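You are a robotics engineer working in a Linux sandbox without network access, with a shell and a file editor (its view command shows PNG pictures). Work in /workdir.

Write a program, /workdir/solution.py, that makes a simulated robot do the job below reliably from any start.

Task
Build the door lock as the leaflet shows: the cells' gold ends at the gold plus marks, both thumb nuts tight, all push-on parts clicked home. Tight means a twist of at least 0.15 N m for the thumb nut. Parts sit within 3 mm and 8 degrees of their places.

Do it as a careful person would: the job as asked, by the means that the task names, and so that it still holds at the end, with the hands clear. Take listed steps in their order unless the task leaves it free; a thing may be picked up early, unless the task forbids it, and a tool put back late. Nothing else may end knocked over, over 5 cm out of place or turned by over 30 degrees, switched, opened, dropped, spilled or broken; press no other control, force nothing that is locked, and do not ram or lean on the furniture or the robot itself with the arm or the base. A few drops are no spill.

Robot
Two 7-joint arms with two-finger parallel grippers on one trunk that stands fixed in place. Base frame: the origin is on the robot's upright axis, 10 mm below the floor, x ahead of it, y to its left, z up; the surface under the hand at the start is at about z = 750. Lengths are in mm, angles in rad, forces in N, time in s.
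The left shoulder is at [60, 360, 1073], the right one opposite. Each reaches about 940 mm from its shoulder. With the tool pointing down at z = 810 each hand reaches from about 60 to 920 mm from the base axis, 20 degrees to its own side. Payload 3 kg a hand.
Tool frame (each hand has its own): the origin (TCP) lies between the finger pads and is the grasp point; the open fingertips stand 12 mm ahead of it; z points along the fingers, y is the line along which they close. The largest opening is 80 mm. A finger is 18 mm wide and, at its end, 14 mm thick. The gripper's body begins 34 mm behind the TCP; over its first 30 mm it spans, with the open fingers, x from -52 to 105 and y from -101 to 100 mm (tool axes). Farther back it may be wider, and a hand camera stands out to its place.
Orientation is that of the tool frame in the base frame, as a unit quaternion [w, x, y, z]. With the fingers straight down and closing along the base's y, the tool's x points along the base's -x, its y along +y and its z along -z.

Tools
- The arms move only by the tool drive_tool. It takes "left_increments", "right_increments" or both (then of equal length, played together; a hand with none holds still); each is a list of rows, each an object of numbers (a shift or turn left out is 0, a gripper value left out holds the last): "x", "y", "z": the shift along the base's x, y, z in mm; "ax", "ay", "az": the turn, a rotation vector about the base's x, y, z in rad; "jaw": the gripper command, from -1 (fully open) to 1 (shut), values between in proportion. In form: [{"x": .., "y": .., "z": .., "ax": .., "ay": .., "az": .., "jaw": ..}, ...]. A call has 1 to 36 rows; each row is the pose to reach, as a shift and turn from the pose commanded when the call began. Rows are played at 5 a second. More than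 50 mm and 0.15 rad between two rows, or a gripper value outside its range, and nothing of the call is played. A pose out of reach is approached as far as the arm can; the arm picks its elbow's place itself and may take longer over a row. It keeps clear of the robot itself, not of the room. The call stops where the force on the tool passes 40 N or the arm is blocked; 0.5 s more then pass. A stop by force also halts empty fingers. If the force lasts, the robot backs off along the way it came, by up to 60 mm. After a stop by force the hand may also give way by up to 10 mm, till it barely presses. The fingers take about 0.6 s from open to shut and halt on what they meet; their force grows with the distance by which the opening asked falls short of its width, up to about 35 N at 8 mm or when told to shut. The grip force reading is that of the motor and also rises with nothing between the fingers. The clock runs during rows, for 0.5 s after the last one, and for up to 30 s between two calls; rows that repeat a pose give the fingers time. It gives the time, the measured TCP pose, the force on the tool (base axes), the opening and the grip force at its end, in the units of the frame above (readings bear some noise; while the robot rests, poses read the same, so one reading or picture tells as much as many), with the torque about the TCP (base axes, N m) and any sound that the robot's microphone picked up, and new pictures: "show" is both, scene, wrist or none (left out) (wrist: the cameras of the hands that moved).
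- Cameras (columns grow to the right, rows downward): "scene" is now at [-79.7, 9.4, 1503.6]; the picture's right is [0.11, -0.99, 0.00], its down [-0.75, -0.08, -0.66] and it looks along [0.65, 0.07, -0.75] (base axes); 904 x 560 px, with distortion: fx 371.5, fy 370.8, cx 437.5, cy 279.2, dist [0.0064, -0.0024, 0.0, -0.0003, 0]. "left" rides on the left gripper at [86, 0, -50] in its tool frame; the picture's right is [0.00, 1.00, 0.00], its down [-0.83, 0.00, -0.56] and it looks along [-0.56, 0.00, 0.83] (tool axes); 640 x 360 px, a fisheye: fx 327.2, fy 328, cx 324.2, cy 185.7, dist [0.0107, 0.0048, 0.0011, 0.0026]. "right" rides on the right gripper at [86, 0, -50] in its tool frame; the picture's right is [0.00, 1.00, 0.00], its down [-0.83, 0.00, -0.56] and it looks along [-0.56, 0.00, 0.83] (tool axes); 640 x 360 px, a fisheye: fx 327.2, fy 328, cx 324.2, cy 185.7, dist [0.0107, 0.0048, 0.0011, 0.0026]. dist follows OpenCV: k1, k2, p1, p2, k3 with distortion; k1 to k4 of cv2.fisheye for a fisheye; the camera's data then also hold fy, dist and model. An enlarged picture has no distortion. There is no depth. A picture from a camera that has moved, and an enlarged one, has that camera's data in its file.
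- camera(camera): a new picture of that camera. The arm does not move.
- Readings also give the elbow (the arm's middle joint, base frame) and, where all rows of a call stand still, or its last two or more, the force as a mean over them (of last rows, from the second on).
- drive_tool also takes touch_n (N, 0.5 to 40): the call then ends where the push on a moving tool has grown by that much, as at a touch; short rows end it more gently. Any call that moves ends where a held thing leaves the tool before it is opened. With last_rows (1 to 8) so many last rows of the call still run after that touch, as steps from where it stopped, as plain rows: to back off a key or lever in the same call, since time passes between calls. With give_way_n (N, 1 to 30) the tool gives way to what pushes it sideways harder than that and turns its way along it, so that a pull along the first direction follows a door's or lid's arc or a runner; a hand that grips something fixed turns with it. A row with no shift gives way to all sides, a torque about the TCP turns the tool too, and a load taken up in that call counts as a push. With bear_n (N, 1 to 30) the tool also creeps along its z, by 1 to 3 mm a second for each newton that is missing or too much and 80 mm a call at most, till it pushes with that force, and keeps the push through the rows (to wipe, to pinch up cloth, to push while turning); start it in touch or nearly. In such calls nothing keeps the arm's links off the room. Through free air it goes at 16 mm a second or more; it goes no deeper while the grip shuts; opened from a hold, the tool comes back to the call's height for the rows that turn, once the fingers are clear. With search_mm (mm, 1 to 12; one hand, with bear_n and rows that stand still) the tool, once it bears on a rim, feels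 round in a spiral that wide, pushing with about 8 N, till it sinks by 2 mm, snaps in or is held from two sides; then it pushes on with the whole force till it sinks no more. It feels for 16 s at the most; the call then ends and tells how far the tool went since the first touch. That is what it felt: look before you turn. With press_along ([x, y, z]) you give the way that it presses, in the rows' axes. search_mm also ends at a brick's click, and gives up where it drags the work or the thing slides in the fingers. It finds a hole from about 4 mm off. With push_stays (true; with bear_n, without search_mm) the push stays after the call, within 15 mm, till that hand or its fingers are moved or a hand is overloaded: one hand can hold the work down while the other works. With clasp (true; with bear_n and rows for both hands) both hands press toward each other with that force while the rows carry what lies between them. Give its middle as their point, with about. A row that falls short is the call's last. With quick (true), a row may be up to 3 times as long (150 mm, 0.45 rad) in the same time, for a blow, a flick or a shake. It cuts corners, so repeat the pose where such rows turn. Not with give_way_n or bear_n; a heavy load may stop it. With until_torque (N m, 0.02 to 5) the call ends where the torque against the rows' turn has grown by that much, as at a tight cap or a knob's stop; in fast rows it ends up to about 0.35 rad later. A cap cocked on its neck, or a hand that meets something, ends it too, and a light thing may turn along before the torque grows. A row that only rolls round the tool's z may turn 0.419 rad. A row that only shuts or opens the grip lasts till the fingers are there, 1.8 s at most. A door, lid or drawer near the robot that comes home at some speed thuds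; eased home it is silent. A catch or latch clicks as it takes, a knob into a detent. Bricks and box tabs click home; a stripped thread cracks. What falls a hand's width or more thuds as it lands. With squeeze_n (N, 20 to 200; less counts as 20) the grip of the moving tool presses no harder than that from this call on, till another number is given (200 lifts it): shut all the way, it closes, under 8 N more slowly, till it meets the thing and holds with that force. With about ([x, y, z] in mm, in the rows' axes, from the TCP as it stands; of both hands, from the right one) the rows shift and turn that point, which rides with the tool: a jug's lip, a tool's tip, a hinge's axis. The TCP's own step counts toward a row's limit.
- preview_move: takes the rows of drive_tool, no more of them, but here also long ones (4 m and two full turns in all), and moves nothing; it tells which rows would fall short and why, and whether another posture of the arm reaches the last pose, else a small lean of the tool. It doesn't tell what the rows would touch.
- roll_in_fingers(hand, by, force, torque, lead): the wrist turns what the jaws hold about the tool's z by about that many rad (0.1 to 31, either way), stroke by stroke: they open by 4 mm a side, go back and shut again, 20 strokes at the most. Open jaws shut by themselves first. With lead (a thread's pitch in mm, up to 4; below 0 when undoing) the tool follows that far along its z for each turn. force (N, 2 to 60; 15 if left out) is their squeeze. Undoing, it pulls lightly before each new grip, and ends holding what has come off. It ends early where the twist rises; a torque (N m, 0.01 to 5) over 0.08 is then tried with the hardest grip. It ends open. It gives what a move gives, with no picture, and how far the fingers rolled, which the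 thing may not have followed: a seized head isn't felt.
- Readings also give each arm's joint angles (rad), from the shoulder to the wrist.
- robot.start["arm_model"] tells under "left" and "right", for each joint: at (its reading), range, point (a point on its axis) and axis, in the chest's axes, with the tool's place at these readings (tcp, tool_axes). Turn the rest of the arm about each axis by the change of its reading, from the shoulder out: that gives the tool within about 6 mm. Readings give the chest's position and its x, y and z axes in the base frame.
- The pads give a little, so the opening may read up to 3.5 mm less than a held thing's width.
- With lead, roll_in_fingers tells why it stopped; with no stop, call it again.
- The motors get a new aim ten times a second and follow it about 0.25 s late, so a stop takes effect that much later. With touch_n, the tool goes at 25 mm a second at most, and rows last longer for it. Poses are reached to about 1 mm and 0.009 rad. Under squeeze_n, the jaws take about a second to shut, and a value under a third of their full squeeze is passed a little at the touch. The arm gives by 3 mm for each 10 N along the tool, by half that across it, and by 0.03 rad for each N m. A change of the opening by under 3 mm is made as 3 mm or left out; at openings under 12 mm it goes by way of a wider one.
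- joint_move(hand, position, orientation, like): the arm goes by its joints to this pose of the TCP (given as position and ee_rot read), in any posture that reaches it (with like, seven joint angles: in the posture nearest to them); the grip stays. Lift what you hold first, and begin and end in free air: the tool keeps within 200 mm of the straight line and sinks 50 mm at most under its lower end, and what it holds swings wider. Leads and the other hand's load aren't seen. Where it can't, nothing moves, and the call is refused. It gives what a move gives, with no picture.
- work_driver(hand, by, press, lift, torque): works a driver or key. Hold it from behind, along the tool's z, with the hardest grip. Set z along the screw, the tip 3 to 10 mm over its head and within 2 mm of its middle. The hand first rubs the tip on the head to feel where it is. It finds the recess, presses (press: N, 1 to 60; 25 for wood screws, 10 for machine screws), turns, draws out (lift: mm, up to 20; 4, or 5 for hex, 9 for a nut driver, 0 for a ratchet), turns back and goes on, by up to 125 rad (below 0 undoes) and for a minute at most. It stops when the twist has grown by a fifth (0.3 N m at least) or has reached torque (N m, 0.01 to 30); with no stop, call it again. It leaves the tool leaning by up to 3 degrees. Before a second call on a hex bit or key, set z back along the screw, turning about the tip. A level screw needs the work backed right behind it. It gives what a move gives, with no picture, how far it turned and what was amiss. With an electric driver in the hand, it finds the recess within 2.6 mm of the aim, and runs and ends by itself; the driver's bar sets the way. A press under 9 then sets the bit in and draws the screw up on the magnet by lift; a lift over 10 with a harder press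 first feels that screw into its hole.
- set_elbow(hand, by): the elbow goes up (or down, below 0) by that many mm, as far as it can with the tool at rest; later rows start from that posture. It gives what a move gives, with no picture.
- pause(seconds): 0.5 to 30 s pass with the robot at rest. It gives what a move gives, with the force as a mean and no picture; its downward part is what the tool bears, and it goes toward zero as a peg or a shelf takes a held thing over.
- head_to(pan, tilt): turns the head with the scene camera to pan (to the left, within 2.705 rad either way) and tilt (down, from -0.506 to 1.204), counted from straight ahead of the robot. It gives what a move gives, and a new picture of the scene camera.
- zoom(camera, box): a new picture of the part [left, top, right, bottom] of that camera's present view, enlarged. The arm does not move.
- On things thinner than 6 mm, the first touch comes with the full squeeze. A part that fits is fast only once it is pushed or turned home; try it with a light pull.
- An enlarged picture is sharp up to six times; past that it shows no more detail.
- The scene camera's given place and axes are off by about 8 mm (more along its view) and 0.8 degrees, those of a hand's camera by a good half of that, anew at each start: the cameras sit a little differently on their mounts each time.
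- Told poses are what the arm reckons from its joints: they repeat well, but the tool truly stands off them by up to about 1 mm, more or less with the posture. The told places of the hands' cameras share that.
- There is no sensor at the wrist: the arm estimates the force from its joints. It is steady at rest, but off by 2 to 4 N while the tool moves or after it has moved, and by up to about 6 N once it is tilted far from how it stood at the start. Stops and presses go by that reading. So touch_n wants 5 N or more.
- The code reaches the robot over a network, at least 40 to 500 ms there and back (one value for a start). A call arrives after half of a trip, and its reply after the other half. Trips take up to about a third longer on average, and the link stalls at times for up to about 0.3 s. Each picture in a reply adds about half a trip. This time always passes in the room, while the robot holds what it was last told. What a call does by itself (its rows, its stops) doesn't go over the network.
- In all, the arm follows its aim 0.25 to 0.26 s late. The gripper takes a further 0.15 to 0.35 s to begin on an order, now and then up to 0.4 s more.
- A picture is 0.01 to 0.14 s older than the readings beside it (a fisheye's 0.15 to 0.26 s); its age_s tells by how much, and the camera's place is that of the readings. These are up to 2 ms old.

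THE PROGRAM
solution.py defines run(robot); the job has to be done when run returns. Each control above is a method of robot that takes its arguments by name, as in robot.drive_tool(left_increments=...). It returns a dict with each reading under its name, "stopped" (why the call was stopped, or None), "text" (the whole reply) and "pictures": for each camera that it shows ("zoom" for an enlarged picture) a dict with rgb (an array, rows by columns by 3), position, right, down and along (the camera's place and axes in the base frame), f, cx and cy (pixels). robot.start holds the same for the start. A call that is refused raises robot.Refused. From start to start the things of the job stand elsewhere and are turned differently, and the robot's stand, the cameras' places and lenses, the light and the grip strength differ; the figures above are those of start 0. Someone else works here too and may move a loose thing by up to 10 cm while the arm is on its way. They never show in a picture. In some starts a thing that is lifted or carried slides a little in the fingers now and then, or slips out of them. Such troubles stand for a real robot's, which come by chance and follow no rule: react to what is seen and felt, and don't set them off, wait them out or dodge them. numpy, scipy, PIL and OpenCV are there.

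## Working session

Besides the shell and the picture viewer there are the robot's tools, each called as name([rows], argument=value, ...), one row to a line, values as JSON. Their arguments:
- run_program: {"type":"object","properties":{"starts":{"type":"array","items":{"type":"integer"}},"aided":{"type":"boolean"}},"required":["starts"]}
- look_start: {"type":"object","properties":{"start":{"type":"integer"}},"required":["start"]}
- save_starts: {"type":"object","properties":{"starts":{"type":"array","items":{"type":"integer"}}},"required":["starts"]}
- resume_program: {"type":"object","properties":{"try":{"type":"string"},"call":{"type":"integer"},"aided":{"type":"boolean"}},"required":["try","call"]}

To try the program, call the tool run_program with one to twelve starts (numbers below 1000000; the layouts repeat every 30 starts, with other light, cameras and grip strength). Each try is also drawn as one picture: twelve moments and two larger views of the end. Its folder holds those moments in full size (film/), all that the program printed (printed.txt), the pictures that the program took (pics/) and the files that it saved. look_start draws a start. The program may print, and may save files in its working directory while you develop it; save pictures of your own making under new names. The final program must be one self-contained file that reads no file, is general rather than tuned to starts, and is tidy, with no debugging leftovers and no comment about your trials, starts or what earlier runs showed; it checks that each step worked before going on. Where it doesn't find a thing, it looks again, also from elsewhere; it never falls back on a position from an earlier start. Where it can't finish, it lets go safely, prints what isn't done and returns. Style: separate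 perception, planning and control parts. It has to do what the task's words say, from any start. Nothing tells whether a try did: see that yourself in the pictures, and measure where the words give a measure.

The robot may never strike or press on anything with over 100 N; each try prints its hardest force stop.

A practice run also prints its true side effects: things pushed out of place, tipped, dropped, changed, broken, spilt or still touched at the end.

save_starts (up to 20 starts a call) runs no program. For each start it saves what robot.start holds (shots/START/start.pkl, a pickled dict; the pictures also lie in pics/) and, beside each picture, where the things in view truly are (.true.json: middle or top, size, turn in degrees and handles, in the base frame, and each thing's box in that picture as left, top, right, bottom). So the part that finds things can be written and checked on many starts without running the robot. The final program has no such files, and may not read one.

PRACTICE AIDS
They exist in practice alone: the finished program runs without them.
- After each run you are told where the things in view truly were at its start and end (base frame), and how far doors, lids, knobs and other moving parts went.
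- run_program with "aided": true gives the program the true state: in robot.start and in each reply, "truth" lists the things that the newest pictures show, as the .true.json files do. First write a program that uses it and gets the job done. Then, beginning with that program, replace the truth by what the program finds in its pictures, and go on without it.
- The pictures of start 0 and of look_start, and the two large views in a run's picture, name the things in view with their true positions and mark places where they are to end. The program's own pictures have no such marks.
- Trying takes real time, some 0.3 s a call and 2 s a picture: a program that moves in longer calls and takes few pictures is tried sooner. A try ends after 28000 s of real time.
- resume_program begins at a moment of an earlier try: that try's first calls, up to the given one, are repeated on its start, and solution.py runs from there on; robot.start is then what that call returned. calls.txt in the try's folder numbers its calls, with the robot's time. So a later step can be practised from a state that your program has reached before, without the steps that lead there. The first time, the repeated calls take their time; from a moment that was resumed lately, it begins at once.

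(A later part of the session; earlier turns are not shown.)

resume_program(try="016_start0", call=347)

```text
start 0: the program ran to its end; ended at 686 s after 94 calls; force stops 0; side effects: none; picture: runs/019_start0/film.png
truly, at the start (base frame, mm): door lock case middle [573.0, 105.0, 768.0], turned -66.0 degrees; steel deadbolt middle [707.0, 404.0, 759.0], turned 76.0 degrees; black spindle gear middle [807.0, 176.0, 767.0], turned 141.0 degrees; white drive gear middle [685.0, 266.0, 758.0], turned -77.0 degrees; yellow worm gear middle [790.0, 269.0, 758.0], turned -149.0 degrees; green circuit board middle [526.0, 430.0, 755.0], turned 6.0 degrees; gear cover middle [788.0, 0.0, 761.0], turned -114.0 degrees; penlight cell middle [678.0, -182.0, 760.0], turned -92.0 degrees; penlight cell middle [677.0, -214.0, 760.0], turned -92.0 degrees; penlight cell middle [676.0, -246.0, 760.0], turned -92.0 degrees; penlight cell middle [675.0, -278.0, 760.0], turned -92.0 degrees; small motor middle [514.0, 277.0, 757.0], turned -116.0 degrees; red heat sensor middle [747.0, 346.0, 755.0], turned -23.0 degrees; thumb nut middle [524.0, -30.0, 755.0], turned 90.0 degrees; thumb nut middle [404.0, -231.0, 755.0], turned -156.0 degrees; bronze knob middle [541.0, -398.0, 757.0], turned -139.0 degrees
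truly, at the end (base frame, mm): door lock case middle [568.0, 104.0, 768.0], turned -67.0 degrees; steel deadbolt middle [570.0, 186.0, 763.0], turned -67.0 degrees; black spindle gear middle [546.0, 154.0, 772.0], turned 177.0 degrees; green circuit board middle [595.0, 128.0, 764.0], turned -67.0 degrees; gear cover middle [553.0, 141.0, 775.0], turned -67.0 degrees; penlight cell middle [678.0, -182.0, 760.0], turned -92.0 degrees; penlight cell middle [677.0, -214.0, 760.0], turned -92.0 degrees; penlight cell middle [676.0, -246.0, 760.0], turned -92.0 degrees; penlight cell middle [675.0, -278.0, 760.0], turned -92.0 degrees; thumb nut middle [577.0, 102.0, 783.0], turned -98.0 degrees; thumb nut middle [404.0, -231.0, 755.0], turned -156.0 degrees; bronze knob middle [546.0, 154.0, 787.0], turned -94.0 degrees; green push button middle [596.0, 128.0, 780.0], turned 8.0 degrees; buzzer middle [612.0, 80.0, 762.0], turned -26.0 degrees; blue radio module middle [629.0, 49.0, 765.0], turned 113.0 degrees; battery cover middle [809.0, -152.0, 761.0], turned 177.0 degrees
4  -0.05  0.1   6.   -0.24  5.61]
 shut 607.0 [ 540.7 -398.3  765.6] [1.6, 1.1, 1.6] [-0.11, 0.08, -0.05] 30.4 35.4
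knob place twist (np.float64(-0.8291519686607822), np.float64(1.5968170226758698))
 held change [ 0.31 -0.69 -0.1 ] [ 4.38  6.71 -0.89] 1.0
 case change [-0.23 -0.34 -0.37] [ 0.23 -0.24  3.4 ] 0.82
 lean [11.93  2.31  0.  ]
 err [ 0.44  0.35  0.    4.4   0.01 -0.39]
 touch err [ 0.54  0.15  4.    5.16 -1.86  2.2 ]
 bear 12 [0.44 0.45 3.6 ] [-0.8, -2.1, 10.7]
 bear 20 [0.74 0.95 3.2 ] [-4.0, -5.7, 19.5]
   # 48 drive_tool heard: snap
 bear 28 [0.94 1.15 1.4 ] [-6.8, -9.3, 27.5]
 case change [0.14 0.24 0.03] [ 0.27 -0.1  -1.07] 0.82
 SEATED knob [-57.86  -1.73  30.51] vs (-58, -2, 28.2) [-0.01  0.01  1.99] 0.99
relay twist (np.float64(0.20170498658612157), np.float64(1.1954986866189818))
 found [ 582.08 -134.86  749.79] 1.0 [ 582.24 -134.21  748.71] 1.0 arm err [ 0.22  0.17 -0.19 -4.23  4.59  0.9 ]
 shut 636.8 [ 582.4 -134.7  772.1] [0.5, 1.2, 2.0] [-0.11, -0.03, -0.03] 22.4 34.8
relay place twist (np.float64(-0.9798377754064829), np.float64(1.4073257553726624))
 held change [ 1.68 -0.14  0.34] [ 1.38 15.49 -2.44] 0.86
 case change [-0.12  0.07  1.25] [-0.31 -0.84 -1.27] 0.85
 lean [ 7.   -6.71 -0.  ]
 err [ 0.11 -0.02 -0.67 -1.83  1.68 -0.74]
 touch err [ 1.11  0.58  3.73 -1.83  1.68 -0.74]
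 bear 12 [1.11 0.68 3.63] [-2.2, -2.0, 10.7]
 bear 20 [1.81 1.28 3.63] [-5.9, -4.5, 20.1]
 bear 28 [2.01 1.38 3.33] [-8.5, -5.4, 29.1]
 case change [ 0.33  0.12 -0.82] [-0.05  0.67  0.33] 0.82
 SEATED relay [80.59 31.86  5.16] vs (80.1, 33, 4.2) [-0.02 -0.01  3.13] 0.72
buzzer twist (np.float64(-0.7850000000000001), np.float64(0.7792792386101874))
 found [ 759.35 -363.98  748.86] 0.98 [ 760.28 -363.93  747.55] 0.98 arm err [-0.55  0.18  0.14 -2.01 -1.99 -0.31]
 shut 664.7 [ 758.6 -363.7  771.2] [0.4, 0.6, 1.6] [-0.04, 0.03, 0.05] 17.0 34.3
buzzer place twist (np.float64(0.39641965511184374), np.float64(1.4547512343224143))
 held change [-0.41 -0.1  -0.22] [ 0.64 -4.3   0.67] 0.88
 case change [ 0.16  0.02 -0.39] [0.32 0.45 0.28] 0.8
 lean [-5.65 -0.94 -0.  ]
 err [-0.06 -0.16 -0.45  0.44 -2.66 -1.26]
 touch err [ 0.14  0.74  0.55  0.44 -2.66 -1.26]
 bear 12 [0.44 1.14 0.35] [-3.3, 0.1, 11.0]
 bear 20 [ 0.64  1.34 -0.05] [-6.6, -2.8, 18.8]
   # 90 drive_tool heard: snap
 bear 28 [ 0.14  1.34 -1.45] [-10.6, -6.7, 28.7]
 case change [-1.82 -0.66  0.44] [ -0.38   0.34 -15.29] 0.82
 SEATED buzzer [42.36 32.82  4.2 ] vs (41.9, 32.6, 4.2) [-0.02 -0.    3.01] 0.85
```

```bash
cd /workdir && ls -la . src dev | head -120
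```

```text
.:
total 80
drwxr-xr-x  8 agent agent  4096 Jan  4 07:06 .
drwxr-xr-x 22 root  root   4096 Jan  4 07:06 ..
drwxr-xr-x  2 agent agent  4096 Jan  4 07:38 dev
drwxr-xr-x  2 agent agent  4096 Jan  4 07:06 pics
drwxr-xr-x 19 agent agent  4096 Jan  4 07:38 runs
drwxr-xr-x 32 agent agent  4096 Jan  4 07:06 shots
-rw-r--r--  1 agent agent 39566 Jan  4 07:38 solution.py
drwxr-xr-x  2 agent agent  4096 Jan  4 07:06 src
drwxr-xr-x  3 agent agent  4096 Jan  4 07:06 start0

dev:
total 176
drwxr-xr-x 2 agent agent  4096 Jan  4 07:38 .
drwxr-xr-x 8 agent agent  4096 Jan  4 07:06 ..
-rw-r--r-- 1 agent agent   293 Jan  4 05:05 cal0.pkl
-rw-r--r-- 1 agent agent  2192 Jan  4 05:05 cal0.py
-rw-r--r-- 1 agent agent   293 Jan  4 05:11 cal1.pkl
-rw-r--r-- 1 agent agent  8367 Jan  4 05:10 case_fit.pkl
-rw-r--r-- 1 agent agent  8623 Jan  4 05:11 case_fit2.pkl
-rw-r--r-- 1 agent agent   655 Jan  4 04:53 e1.py
-rw-r--r-- 1 agent agent   722 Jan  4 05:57 e10.py
-rw-r--r-- 1 agent agent   784 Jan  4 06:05 e11.py
-rw-r--r-- 1 agent agent  1551 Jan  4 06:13 e12.py
-rw-r--r-- 1 agent agent  1251 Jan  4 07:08 e13.py
-rw-r--r-- 1 agent agent  1110 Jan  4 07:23 e14.py
-rw-r--r-- 1 agent agent  1352 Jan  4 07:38 e15.py
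-rw-r--r-- 1 agent agent   492 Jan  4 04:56 e2.py
-rw-r--r-- 1 agent agent   570 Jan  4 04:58 e3.py
-rw-r--r-- 1 agent agent  1124 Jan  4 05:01 e4.py
-rw-r--r-- 1 agent agent  2507 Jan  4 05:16 e5.py
-rw-r--r-- 1 agent agent  1222 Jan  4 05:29 e6.py
-rw-r--r-- 1 agent agent   318 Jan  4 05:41 e7.py
-rw-r--r-- 1 agent agent  2616 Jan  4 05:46 e8.py
-rw-r--r-- 1 agent agent  2270 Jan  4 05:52 e9.py
-rw-r--r-- 1 agent agent  2347 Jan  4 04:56 explib.py
-rw-r--r-- 1 agent agent   253 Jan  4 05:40 lib.py
-rw-r--r-- 1 agent agent  3804 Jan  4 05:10 m_case.py
-rw-r--r-- 1 agent agent  1373 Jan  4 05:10 m_case2.py
-rw-r--r-- 1 agent agent  1020 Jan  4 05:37 m_fing.py
-rw-r--r-- 1 agent agent  5638 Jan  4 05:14 m_parts.py
-rw-r--r-- 1 agent agent  2839 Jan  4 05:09 meas.py
-rwxr-xr-x 1 agent agent   121 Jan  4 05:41 mk.sh
-rw-r--r-- 1 agent agent   629 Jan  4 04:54 mont.py
-rw-r--r-- 1 agent agent  1425 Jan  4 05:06 ortho.py
-rw-r--r-- 1 agent agent 13107 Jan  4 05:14 parts_fit.pkl
-rw-r--r-- 1 agent agent  9596 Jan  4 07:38 x1.py

src:
total 44
drwxr-xr-x 2 agent agent  4096 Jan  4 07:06 .
drwxr-xr-x 8 agent agent  4096 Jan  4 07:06 ..
-rw-r--r-- 1 agent agent  2386 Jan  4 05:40 a_head.py
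-rw-r--r-- 1 agent agent  8979 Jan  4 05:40 b_shape.py
-rw-r--r-- 1 agent agent  7078 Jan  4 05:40 c_parts.py
-rw-r--r-- 1 agent agent 10175 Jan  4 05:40 d_view.py
```

```bash
cd /workdir && cat src/a_head.py src/b_shape.py
```

```text
"""Builds the door lock of the leaflet with two arms.

Geometry    poses as 4x4 matrices
Models      the parts as solids, and their seats in the case
Perception  finds the parts in pictures by their colours and by fitting the models' edges
Planning    kinematics, clearances, and the choice of hands, grips and places
Control     guarded arm and finger moves
Job         the leaflet's steps, each checked before the next

Lengths are in mm, angles in rad, forces in N.
"""
from dataclasses import dataclass, field
from functools import cached_property
from itertools import product

import cv2
import numpy as np
from scipy.optimize import linear_sum_assignment
from scipy.spatial.transform import Rotation

# =====================================================================================
# Geometry
# =====================================================================================

X, Y, Z = np.eye(3)


def turn(vector):
    return Rotation.from_rotvec(vector).as_matrix()


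def turn_vector(matrix):
    return Rotation.from_matrix(matrix[:3, :3]).as_rotvec()


def pose(position=(0, 0, 0), rotation=None):
    matrix = np.eye(4)
    matrix[:3, 3] = position
    if rotation is not None:
        matrix[:3, :3] = rotation
    return matrix


def flat_pose(x, y, z, yaw=0.0):
    return pose((x, y, z), turn(Z * yaw))


def inverse(matrix):
    return pose(-matrix[:3, :3].T @ matrix[:3, 3], matrix[:3, :3].T)


def apply(matrix, points):
    return np.asarray(points, float) @ matrix[:3, :3].T + matrix[:3, 3]


def shifted(matrix, vector):
    return pose(matrix[:3, 3] + vector, matrix[:3, :3])


def nudged(matrix, change):
    """The pose shifted by change[:3] and turned by change[3:6], both in its own axes."""
    return matrix @ pose(change[:3], turn(change[3:6]))


def offset(start, end):
    """The change for which nudged(start, change) is end."""
    step = inverse(start) @ end
    return np.r_[step[:3, 3], turn_vector(step)]


def yaw_of(matrix):
    return np.arctan2(matrix[1, 0] - matrix[0, 1], matrix[0, 0] + matrix[1, 1])


def tilt_of(matrix):
    return np.arccos(np.clip(matrix[2, 2], -1, 1))


def wrap(angle, period=2 * np.pi):
    return (angle + period / 2) % period - period / 2


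def unit(vectors):
    return vectors / (np.linalg.norm(vectors, axis=-1, keepdims=True) + 1e-12)


def norm(vector):
    return float(np.linalg.norm(vector))


# =====================================================================================
# Models
# =====================================================================================

class Shape:
    """A thing as solids that block the view, and as points along the edges that show in pictures.

    An edge point has a place on the core of its rounding, a tangent, the normals of the two faces
    that meet there, and the rounding's radius.
    """

    def __init__(self, spacing=1.5):
        self.spacing = spacing
        self.rows = []
        self.boxes = []
        self.rods = []
        self.frame = np.eye(4)      # where the solids' axes lie

    @cached_property
    def edges(self):
        return np.vstack(self.rows)

    @cached_property
    def corners(self):
        """The corners of the box round all solids."""
        boxes = np.array(self.boxes + [(x - r, y - r, z0, x + r, y + r, z1) for x, y, r, z0, z1 in self.rods])
        return apply(self.frame, list(product(*zip(boxes[:, :3].min(axis=0), boxes[:, 3:].max(axis=0)))))

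    def placed(self, frame):
        """A copy of the shape, moved to frame."""
        shape = Shape(self.spacing)
        shape.boxes, shape.rods, shape.frame = self.boxes, self.rods, frame @ self.frame
        directions = [self.edges[:, i:i + 3] @ frame[:3, :3].T for i in (3, 6, 9)]
        shape.rows = [np.hstack([apply(frame, self.edges[:, :3]), *directions, self.edges[:, 12:]])]
        return shape

    def _fractions(self, length):
        count = int(length / self.spacing + 0.37) + 1
        return (np.arange(count)[:, None] + 0.5) / count

    def _add(self, points, tangents, first, second, rounding):
        columns = np.broadcast_arrays(points, tangents, first, second)
        self.rows.append(np.hstack(columns + (np.full((len(points), 1), rounding),)))

    def line(self, start, end, first=Z, second=Z, rounding=0.0):
        start, end = np.array(start, float), np.array(end, float)
        points = start + self._fractions(norm(end - start)) * (end - start)
        self._add(points, unit(end - start), first, second, rounding)
        return self

    def circle(self, x, y, z, radius, face=Z, side=0, rounding=0.0):
        """A round mark (side 0), an outer rim (side 1) or the rim of a hole (side -1)."""
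        angle = 2 * np.pi * self._fractions(2 * np.pi * radius)
        outward = np.cos(angle) * X + np.sin(angle) * Y
        core = (x, y, z) + outward * (radius - side * rounding) - face * rounding
        self._add(core, np.cross(Z, outward), face, side * outward if side else face, rounding)
        return self

    def band(self, z, radius):
        """A mark round the side of a rod on the axis."""
        angle = 2 * np.pi * self._fractions(2 * np.pi * radius)
        outward = np.cos(angle) * X + np.sin(angle) * Y
        self._add(outward * radius + Z * z, np.cross(Z, outward), outward, outward, 0.0)
        return self

    def mark(self, x0, x1, y0, y1, z):
        corners = [(x0, y0, z), (x1, y0, z), (x1, y1, z), (x0, y1, z)]
        for start, end in zip(corners, corners[1:] + corners[:1]):
            self.line(start, end)
        return self

    def box(self, x0, x1, y0, y1, z0, z1, rounding=0.0, show="top sides"):
        self.boxes.append((x0, y0, z0, x1, y1, z1))
        r = rounding
        corners = [(x0 + r, y0 + r), (x1 - r, y0 + r), (x1 - r, y1 - r), (x0 + r, y1 - r)]
        normals = [-Y, X, Y, -X]
        for i, (corner, normal) in enumerate(zip(corners, normals)):
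            following = corners[(i + 1) % 4]
            if "top" in show:
                self.line((*corner, z1 - r), (*following, z1 - r), Z, normal, r)
            if "foot" in show:
                self.line((*corner, z0 + r), (*following, z0 + r), -Z, normal, r)
            if "sides" in show:
                self.line((*corner, z0 + r), (*corner, z1 - r), normal, normals[i - 1], r)
        return self

    def rod(self, x, y, radius, z0, z1, rounding=0.0, show="top sides", solid=True):
        if solid:
            self.rods.append((x, y, radius, z0, z1))
        if "top" in show:
            self.circle(x, y, z1, radius, Z, 1, rounding)
        if "foot" in show:
            self.circle(x, y, z0, radius, -Z, 1, rounding)
        if "sides" in show:
            for way in (1, -1):
                ends = [(x, y, z0 + rounding), (x, y, z1 - rounding)][::way]
                self.line(*ends, 0 * Z, 0 * Z, radius)
        return self

    def gear(self, count, root, tip, root_width, tip_width, height):
        self.rods.append((0, 0, root, 0, height))
        for k in range(count):
            rotation = turn(Z * 2 * np.pi * k / count)
            outline = [(root, -root_width / 2), (tip, -tip_width / 2), (tip, tip_width / 2), (root, root_width / 2)]
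            corners = [rotation @ (x, y, height) for x, y in outline]
            normals = [unit(np.cross(b - a, Z)) for a, b in zip(corners, corners[1:])]
            for a, b, normal in zip(corners, corners[1:], normals):
                self.line(a, b, Z, normal)
            for i in (1, 2):
                self.line(corners[i] - Z * height, corners[i], normals[i - 1], normals[i])
            self.line(corners[1] - Z * height, corners[2] - Z * height, -Z, normals[1])
        return self

    def outline(self, eye):
        """Where the edges lie as seen from eye, and which of them face it."""
        core, tangent, first, second = (self.edges[:, i:i + 3] for i in (0, 3, 6, 9))
        rounding = self.edges[:, 12:]
        distance = np.linalg.norm(eye - core, axis=1, keepdims=True)
        sight = (eye - core) / distance
        across = unit(np.cross(tangent, sight))
        between = first + second
        across[np.sum(across * between, axis=1) < 0] *= -1
        facing = np.sum(first * sight, axis=1) > 0, np.sum(second * sight, axis=1) > 0
        flank = ~first.any(axis=1)
        crease = facing[0] & facing[1]
        outward = np.where(crease[:, None], unit(between), unit(across + sight * rounding / distance))
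        seen = (facing[0] | facing[1] | flank) & ~(crease & (rounding[:, 0] > 1.5))
        return core + outward * rounding, tangent, seen

    def hides(self, points, eye, margin=-0.25):
        """Which of the points lie behind the solids, these grown by margin."""
        points, eye = apply(inverse(self.frame), points), apply(inverse(self.frame), eye)
        hidden = np.zeros(len(points), bool)
        ray = eye - points
        ray[np.abs(ray) < 1e-6] = 1e-6
        near = 0.6 / np.linalg.norm(ray, axis=1)
        for box in self.boxes:
            low, high = (np.subtract(box[:3], margin) - points) / ray, (np.add(box[3:], margin) - points) / ray
            enter, leave = np.minimum(low, high).max(axis=1), np.maximum(low, high).min(axis=1)
            hidden |= (leave > np.maximum(enter, near)) & (enter < 1)
        square = np.sum(ray[:, :2] ** 2, axis=1)
        for x, y, radius, z0, z1 in self.rods:
            start = points[:, :2] - (x, y)
            middle = -np.sum(start * ray[:, :2], axis=1) / square
            half = middle ** 2 - (np.sum(start ** 2, axis=1) - (radius + margin) ** 2) / square
            half = np.sqrt(np.maximum(half, 0))
            low, high = (z0 - margin - points[:, 2]) / ray[:, 2], (z1 + margin - points[:, 2]) / ray[:, 2]
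            enter = np.maximum(middle - half, np.minimum(low, high))
            leave = np.minimum(middle + half, np.maximum(low, high))
            hidden |= (leave > np.maximum(enter, near)) & (enter < 1)
        return hidden

    def distance(self, points):
        """How far the nearest of the points is from the solids; below 0 inside."""
        points = apply(inverse(self.frame), points)
        gaps = [np.maximum(box[:3] - points, points - box[3:]) for box in np.array(self.boxes)]
        for x, y, radius, z0, z1 in self.rods:
            along = np.maximum(z0 - points[:, 2], points[:, 2] - z1)
            gaps.append(np.c_[np.hypot(points[:, 0] - x, points[:, 1] - y) - radius, along])
        return min(np.min(np.linalg.norm(np.maximum(gap, 0), axis=1) + np.minimum(gap.max(axis=1), 0)) for gap in gaps)


@dataclass
class Body:
    """A shape at a pose, at the size that it has here."""
    shape: Shape
    pose: np.ndarray
    scale: float = 1.0

    def to_world(self, points):
        return apply(self.pose, np.asarray(points, float) * self.scale)

    def to_own(self, points):
        return apply(inverse(self.pose), points) / self.scale

    def at(self, new_pose):
        return Body(self.shape, new_pose, self.scale)

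    @property
    def position(self):
        return self.pose[:3, 3]

    @property
    def corners(self):
        return self.to_world(self.shape.corners)

    @property
    def middle(self):
        return self.corners.mean(axis=0)

    @property
    def radius(self):
        return norm(self.corners[0] - self.middle)

    def distance(self, points):
        return self.shape.distance(self.to_own(points)) * self.scale
```

```bash
cd /workdir && cat src/c_parts.py src/d_view.py
```

```text
# The lock at its nominal size; all its parts share one scale, which is measured. A part's origin is
# under its middle. In the case, x points to the cells' end and y to the deadbolt's side.

FLOOR, RIM, COVER_TOP = 4.2, 13.5, 28.2
STUDS = ((-90, -43), (6, 8))
CELL_ROWS, CELL_MIDDLE, MARK_OFFSET = (36, 54, 72, 90), -22, 18


def case_shape():
    shape = Shape(2.0).box(-104.9, 104.7, -57.4, 57.1, 0.2, FLOOR, 1.2, "foot")
    walls = [(-104.9, 104.7, 54.7, 57.1), (-104.9, 104.7, -57.4, -55), (102.2, 104.7, -55, 55),
             (-104.9, -102.4, -55, 22.9), (-104.9, -102.4, 48.7, 55), (17.6, 23.5, -55, 55)]
    for wall in walls:
        shape.box(*wall, FLOOR, RIM, 0.4, "top")
    ribs = [(-37.9, -18, -29.7, -27.8, 10.3), (-37.9, -18, -53.8, -51.8, 10.3), (-43.2, -41, -47.2, -33.9, 10.3),
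            (64.1, 67, 24.2, 41.8, 9.6), (93.2, 96.1, 24.2, 41.8, 9.6),
            (70.3, 89.9, 20.1, 23, 9.6), (70.3, 89.9, 43.1, 46, 9.6),
            (25.7, 101.5, 4.1, 7, 15), (25.7, 101.5, -51, -48.8, 15)]
    ribs += [(x - 1.2, x + 1.2, -39.9, -4.1, 10.9) for x in range(27, 100, 18)]
    ribs += [(x - 1.6, x + 1.6, y - 1.6, y + 1.6, 19.4) for x, y in product((26.4, 99.6), (-53.3, 53.3))]
    for *outline, top in ribs:
        shape.box(*outline, FLOOR, top, 0.4)
    for x, y in ((-92, 36), (-58, 36), (-58, -2), (-21.5, -2), (-3.55, -20.5)):
        shape.rod(x, y, 2.5, FLOOR, 16.4, 1.2)
    for x in (-31, 7):
        shape.rod(x, 36, 4.2, FLOOR, 7.6).rod(x, 36, 2.5, 7.6, 14.6, 1.2)
    for x, y in STUDS:
        shape.rod(x, y, 4.9, FLOOR, 24.8).rod(x, y, 2.5, 24.8, 38.1, 1.2)
    for x, y, outer, inner in ((-64.1, -42.2, 8.5, 6.5), (41.9, 32.6, 12.8, 10.7)):
        shape.rod(x, y, outer, FLOOR, 8.6, 0.3, solid=False).circle(x, y, 8.6, inner, Z, -1, 0.3)
    return shape


WHOLE = "top sides foot"


def board_shape():
    shape = Shape(1.0).box(-25, 25, -14, 14, 0, 2, 0.3, "top foot").box(-7.5, 7.5, -7, 7, 2, 12.5, 0.6, WHOLE)
    shape.box(-22, -4, -13.1, -8.4, 2, 6.15, 0.4, WHOLE)
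    for side in (-1, 1):
        shape.circle(19 * side, 0, 2, 3.15, Z, -1, 0.2)
        for x in 4.25 + 5 * np.arange(4):
            shape.mark(x - 1.07, x + 1.07, 10.5 * side - 1.8, 10.5 * side + 1.8, 2)
    return shape


def bolt_shape():
    shape = Shape(1.0).box(-40, 30, -11.5, 11.5, 0, 10.4, 0.4, WHOLE).box(-7.5, 7.5, -5.3, 5.3, 10.4, 19, 0.5)
    shape.line((-32.4, -11.5, 10.4), (-32.4, 11.5, 10.4))
    return shape.circle(-17, 0, 10.4, 3, Z, -1, 0.2).circle(17, 0, 10.4, 3, Z, -1, 0.2)


def gear_shape(count, root, root_width, hub):
    return Shape(0.8).gear(count, root, root + 2.87, root_width, 1.5, 5.9).rod(0, 0, hub, 5.9, 19, 0.8)


def motor_shape():
    shape = Shape(1.0).box(-12.6, -9, -9.9, 9.9, 0.3, 15.3, 1.2, WHOLE).box(-10, 12, -9.5, 9.5, 0, 16.2, 3.2, WHOLE)
    shape.box(12, 28, -2.6, 2.6, 5.2, 10.4, show="")
    for start, end in ((14, 28), (28, 14)):
        shape.line((start, 0, 7.8), (end, 0, 7.8), 0 * Z, 0 * Z, 3.8)
    return shape


def cover_shape(half_length, handle_x, handle_y, handle_top):
    shape = Shape(1.5).box(-half_length, half_length, -57.5, 57.5, 0, 14.65, 0.4, WHOLE)
    return shape.box(handle_x - 18, handle_x + 18, handle_y - 6.5, handle_y + 6.5, 14.65, handle_top, 1.3, WHOLE)


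def gear_cover_shape():
    shape = cover_shape(62.6, 5.85, -31.2, 25).mark(-8.3, 20, -35, -27.4, 25)
    for x, y, radius in ((-47.55, -43, 3.06), (48.5, 8, 3.06), (-15.45, -2, 6.17), (30.6, 36, 4.5)):
        shape.circle(x, y, 14.65, radius)
    return shape


def knurled_shape(radius, bottom, shoulder, top_radius, top):
    shape = Shape(0.8).rod(0, 0, radius, bottom, shoulder, 0, "sides foot").circle(0, 0, top, top_radius)
    return shape.rod(0, 0, top_radius - 1, 0, top, show="")


def lying(radius, middle=0.0):
    """Lays a rod along x, with its top end ahead."""
    return pose((-middle, 0, radius), turn(Y * np.pi / 2))


def cell_shape():
    shape = Shape(1.0).rod(0, 0, 7.08, -24.45, 24.45, 0.8, WHOLE).circle(0, 0, -24.45, 4.8, -Z).band(9.6, 7.08)
    return shape.placed(lying(7.08))


SENSOR_RADIUS, SENSOR_LENGTH = 6.0, 17.45
ROUND, HALF_TURN, FULL_TURN = 0.0, np.pi, 2 * np.pi


@dataclass(frozen=True, eq=False)
class Kind:
    name: str
    shape: Shape
    symmetry: float             # the turn after which it fits its seat again
    width: float = 0.0          # between the fingers, which close along its y
    tips: float = 0.0           # height of the fingertips in that grip
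    hold: tuple = (0, 0)        # where that grip is
    length: float = 0.0         # between fingers that close along its x, where they may
    teeth: int = 0


CASE = Kind("case", case_shape(), FULL_TURN, 9.8, 17, STUDS[1])
BOARD = Kind("circuit board", board_shape(), FULL_TURN, 14, 7.4, length=15)
BOLT = Kind("deadbolt", bolt_shape(), FULL_TURN, 10.6, 12, length=15)
YELLOW_GEAR = Kind("yellow gear", gear_shape(16, 8.7, 2.9, 6.2).circle(0, 0, 19, 2.92, Z, -1), ROUND, 12.4, 12, teeth=16)
WHITE_GEAR = Kind("white gear", gear_shape(22, 12.9, 3.15, 6.7).circle(0, 0, 19, 2.92, Z, -1), ROUND, 13.4, 12, teeth=22)
BLACK_GEAR = Kind("black gear", gear_shape(32, 19.4, 3.45, 6.7).rod(0, 0, 5.5, 19, 26, 0.3).rod(0, 0, 3.9, 26, 36.65, 1.2),
                  ROUND, 13.4, 12, teeth=32)
SENSOR = Kind("sensor", Shape(0.8).rod(0, 0, SENSOR_RADIUS, 0, SENSOR_LENGTH, 1.5, WHOLE), ROUND, 12, 10.7)
LYING_SENSOR = Kind("sensor", SENSOR.shape.placed(lying(SENSOR_RADIUS, SENSOR_LENGTH / 2)), HALF_TURN, 12, 2)
MOTOR = Kind("motor", motor_shape(), FULL_TURN, 19.5, 10.6)
GEAR_COVER = Kind("gear cover", gear_cover_shape(), FULL_TURN, 13, 16.3, (5.85, -31.2), 36)
NUT = Kind("thumb nut", knurled_shape(10.9, 3.4, 10.8, 10.32, 11.6).circle(0, 0, 11.6, 2.95), ROUND, 21.8, 3)
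BUTTON = Kind("button", Shape(0.8).rod(0, 0, 10.47, 3.3, 12.55, 1.2, WHOLE).rod(0, 0, 4, 0, 3.3, show=""), ROUND, 21, 5)
KNOB = Kind("knob", knurled_shape(16.9, 1, 15, 15.7, 16.05), ROUND, 33.8, 5)
RELAY = Kind("relay", Shape(0.8).box(-12.25, 12.25, -9.2, 9.2, 0, 17.4, 1.0, WHOLE), HALF_TURN, 18.4, 11, length=24.5)
BUZZER = Kind("buzzer", Shape(0.8).rod(0, 0, 9.9, 0, 15.9, 1.2, WHOLE).circle(0, 0, 15.9, 6.46), ROUND, 19.8, 11)
CELL = Kind("cell", cell_shape(), FULL_TURN, 0, 8, length=50)
CELL_COVER = Kind("battery cover", cover_shape(41.85, 0, 0, 24), HALF_TURN, 13, 16.3, length=36)

FINGERTIP = 12.0        # how far the fingertips stand ahead of the TCP


def fingers_shape(opening):
    """The fingers in the tool's frame, with those of their edges that the hand's camera sees well."""
    shape = Shape(0.7)
    for side in (-1, 1):
        def at(x, out, z):
            return x, side * (opening / 2 + out), z
        shape.box(-8.5, 8.5, *sorted(side * (opening / 2 + np.array([0, 13.9]))), -5, 9.5, show="")
        shape.box(-10, 10, *sorted(side * (opening / 2 + np.array([8, 27]))), -40, -8, show="")
        for out in (9.3, 14.2):
            shape.line(at(8.8, out, -4), at(8.8, out, 8), X, X)
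        shape.line(at(8.8, 2, 9.85), at(8.8, 11, 9.85), X, X).line(at(-8.8, 1.5, -5.3), at(-8.8, 6, -5.3), X, X)
    return shape


# =====================================================================================
# Perception
# =====================================================================================

class View:
    """An enlarged picture, which has no distortion, and the pose of its camera."""

    def __init__(self, picture, mount_error=None):
        axes = np.array([picture["right"], picture["down"], picture["along"]], float).T
        self.told = pose(picture["position"], Rotation.from_matrix(axes).as_matrix())
        self.pose = self.told if mount_error is None else nudged(self.told, mount_error)
        self.rgb = picture["rgb"]
        self.f = picture["f"]
        self.centre = np.array([picture["cx"], picture["cy"]])
        self.size = np.array(self.rgb.shape[1::-1])

    @property
    def eye(self):
        return self.pose[:3, 3]

    @cached_property
    def smooth(self):
        return cv2.GaussianBlur(self.rgb.astype(np.float32), (0, 0), 1.0)

    def project(self, points, camera=None):
        local = apply(inverse(self.pose if camera is None else camera), points)
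        return local[..., :2] / np.maximum(local[..., 2:], 1.0) * self.f + self.centre

    def on_level(self, pixels, z):
        """The points at height z that show at the pixels."""
        pixels = (np.asarray(pixels, float) - self.centre) / self.f
        rays = np.concatenate([pixels, np.ones_like(pixels[..., :1])], axis=-1) @ self.pose[:3, :3].T
        return self.eye + rays * (z - self.eye[2]) / rays[..., 2:]

    def pixel_size(self, points):
        return apply(inverse(self.pose), points)[..., 2] / self.f

    def contains(self, pixels, margin=3):
        return np.all((pixels > margin) & (pixels < self.size - 1 - margin), axis=-1)

    def colours(self, pixels):
        grid = np.atleast_2d(pixels).astype(np.float32)
        grid = grid[None] if grid.ndim == 2 else grid
        found = cv2.remap(self.smooth, grid[..., 0], grid[..., 1], cv2.INTER_LINEAR, borderMode=cv2.BORDER_REPLICATE)
        return found.reshape(*np.shape(pixels)[:-1], 3)

    def unhidden(self, points, blockers, margin=1.0):
        seen = self.contains(self.project(points))
        for blocker in blockers:
            seen[seen] = ~blocker.shape.hides(blocker.to_own(points[seen]), blocker.to_own(self.eye), margin)
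        return seen

    def edges_of(self, body, blockers=()):
        """The body's edge points in sight: their rows in the shape, own places, pixels and normals in the picture."""
        eye = body.to_own(self.eye)
        own, tangent, seen = body.shape.outline(eye)
        seen[seen] = self.unhidden(body.to_world(own[seen]), blockers)
        seen[seen] = ~body.shape.hides(own[seen], eye)
        own, tangent = own[seen], tangent[seen]
        pixels = self.project(body.to_world(own))
        along = unit(self.project(body.to_world(own + 0.1 * tangent)) - pixels)
        return np.flatnonzero(seen), own, pixels, along[:, ::-1] * (1, -1)


@dataclass
class Matches:
    """Edge points of a body, each with the nearby edge that a view shows."""
    view: View
    rows: np.ndarray
    own: np.ndarray
    normals: np.ndarray
    found: np.ndarray
    weights: np.ndarray
    pixel_size: np.ndarray

    def misses(self, body, camera=None):
        """How far, in mm, each edge point lies off its edge."""
        pixels = self.view.project(body.to_world(self.own), camera)
        return np.sum((pixels - self.found) * self.normals, axis=1) * self.pixel_size


def match_edges(view, body, reach, blockers=()):
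    """Searches across each edge of the body, by about reach mm, for a step in colour."""
    rows, own, pixels, normals = view.edges_of(body, blockers)
    pixel_size = view.pixel_size(body.to_world(own))
    if len(rows) == 0:
        return Matches(view, rows, own, normals, pixels, np.zeros(0), pixel_size)
    spread = np.maximum(reach / pixel_size, 1.2)[:, None]
    half = int(min(2 * np.median(spread), 60)) + 3
    steps = np.arange(-half - 1, half + 2)
    track = pixels[:, None] + steps[None, :, None] * normals[:, None]
    along = (normals[:, ::-1] * (1, -1))[:, None]
    profile = sum(view.colours(track + k * along) for k in (-1.5, 0, 1.5)) / 3
    step = np.linalg.norm(profile[:, 2:] - profile[:, :-2], axis=2) / 2
    strength = step / (step + 3.0)
    peak = (step[:, 1:-1] > step[:, :-2]) & (step[:, 1:-1] >= step[:, 2:])
    merit = peak * strength[:, 1:-1] ** 2 * np.exp(-0.5 * (steps[2:-2] / spread) ** 2)
    each, best = np.arange(len(rows)), merit.argmax(axis=1)
    before, top, after = (step[each, best + k] for k in range(3))
    shift = steps[best + 2] + np.clip(0.5 * (after - before) / (2 * top - before - after + 1e-6), -0.5, 0.5)
    found = pixels + shift[:, None] * normals
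    weights = strength[each, best + 1] ** 2 * (merit[each, best] > 0.01) * view.contains(found)
    return Matches(view, rows, own, normals, found, weights, pixel_size)


EDGE_NOISE = 0.35      # mm; well above a single point's noise, since neighbours err alike


def robust_step(misses_at, weights, reach, values, spreads, centre=0.0):
    """One damped Gauss-Newton step on values, which are known beforehand to lie within spreads of centre."""
    spreads = np.asarray(spreads, float)
    misses = misses_at(values)
    slopes = np.array([(misses_at(values + 1e-3 * spread * direction) - misses) / 1e-3
                       for spread, direction in zip(spreads, np.eye(len(values)))]).T
    change = np.zeros(len(values))
    for _ in range(4):
        left = misses + slopes @ change
        weight = weights / (1 + (left / (0.5 * reach)) ** 2) ** 2 / EDGE_NOISE ** 2
        normal = slopes.T @ (slopes * weight[:, None]) + np.eye(len(values))
        change = -np.linalg.solve(normal, slopes.T @ (weight * misses) + (values - centre) / spreads)
    return values + change * spreads


def support(matches, body, tolerance=0.3):
    """The share of the body's edges in sight that the pictures bear out."""
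    count = sum(len(m.rows) for m in matches)
    near = [np.abs(m.misses(body)) < np.maximum(tolerance, 1.2 * m.pixel_size) for m in matches]
    return sum(np.sum((m.weights > 0.1) & close) for m, close in zip(matches, near)) / max(count, 20)


def fit_body(sights, body, spreads, reaches=(1.5, 1.0, 0.6, 0.4, 0.3, 0.3), frame=None, start=None):
    """Moves the body onto its edges in the (view, blockers) pairs. Returns the body and its support.

    It may shift and turn by about spreads, along and about the axes of frame. A seventh spread frees its size.
    """
    frame = pose(body.position) if frame is None else frame
    in_frame = inverse(frame) @ body.pose

    def moved(change):
        return Body(body.shape, nudged(frame, change) @ in_frame, body.scale * (1 + sum(change[6:])))

    change = np.zeros(len(spreads))
    if start is not None:
        change[:6] = offset(frame, start @ inverse(in_frame))
    for reach in reaches:
        matches = [match_edges(view, moved(change), reach, blockers) for view, blockers in sights]
        change = robust_step(lambda c: np.concatenate([m.misses(moved(c)) for m in matches]),
                             np.concatenate([m.weights for m in matches]), reach, change, spreads)
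    return moved(change), support(matches, moved(change))


class EdgeMap:
    """How clearly each place of a view lies on an edge of each direction, at a coarser pixel size."""
    DIRECTIONS = 8

    def __init__(self, view, shrink, window=None):
        self.view, self.shrink = view, max(shrink, 1.0)
        image = cv2.GaussianBlur(view.rgb.astype(np.float32), (0, 0), max(0.5 * self.shrink, 0.8))
        image = cv2.resize(image, None, fx=1 / self.shrink, fy=1 / self.shrink, interpolation=cv2.INTER_LINEAR)
        across, down = (cv2.Scharr(image, cv2.CV_32F, *order) / 32 for order in ((1, 0), (0, 1)))
        whole = np.sqrt(np.sum(across ** 2 + down ** 2, axis=2)) + 1e-6
        level = 3.0 + 0.6 * cv2.GaussianBlur(whole, (0, 0), 2.5)
        layers = []
        for angle in np.arange(self.DIRECTIONS) * np.pi / self.DIRECTIONS:
            part = np.linalg.norm(across * np.cos(angle) + down * np.sin(angle), axis=2)
            layers.append((part / whole) ** 8 * whole ** 2 / (whole ** 2 + level ** 2))
        self.layers = np.array(layers, np.float32)

    def scan(self, body, radius, blockers=(), most=160):
        """Slides the body across the picture by up to radius mm. Returns the best score and the shift in pixels."""
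        _, _, pixels, normals = self.view.edges_of(body, blockers)
        if len(pixels) < 12:
            return 0.0, np.zeros(2)
        keep = np.linspace(0, len(pixels) - 1, min(most, len(pixels))).astype(int)
        cells = np.round((pixels[keep] + 0.5) / self.shrink - 0.5).astype(int)
        layer = np.round(np.arctan2(normals[keep, 1], normals[keep, 0]) / np.pi * self.DIRECTIONS).astype(int)
        reach = int(radius / self.view.pixel_size(body.pose[:3, 3]) / self.shrink) + 1
        padded = self._padded(reach)
        total = np.zeros((2 * reach + 1,) * 2, np.float32)
        for k, (u, v) in zip(layer % self.DIRECTIONS, cells):
            total += padded[k, v:v + 2 * reach + 1, u:u + 2 * reach + 1]
        v, u = np.unravel_index(total.argmax(), total.shape)
        return total[v, u] / len(keep), (np.array([u, v]) - reach) * self.shrink

    def _padded(self, reach):
        if getattr(self, "_reach", None) != reach:
            self._reach = reach
            self._store = np.pad(self.layers, ((0, 0), (reach, reach + 2), (reach, reach + 2)))
        return self._store


def search_level(view, bodies, radius, blockers=(), grain=0.7):
    """Tries each body, slid on its level by up to radius mm. Returns (score, body) pairs, the best first."""
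    edge_map = EdgeMap(view, grain / view.pixel_size(bodies[0].pose[:3, 3]))
    results = []
    for body in bodies:
        score, shift = edge_map.scan(body, radius, blockers)
        middle = body.to_world(body.shape.edges[:, :3].mean(axis=0))
        step = view.on_level(view.project(middle) + shift, middle[2]) - middle
        results.append((score, body.at(shifted(body.pose, step))))
    return sorted(results, key=lambda result: -result[0])
```

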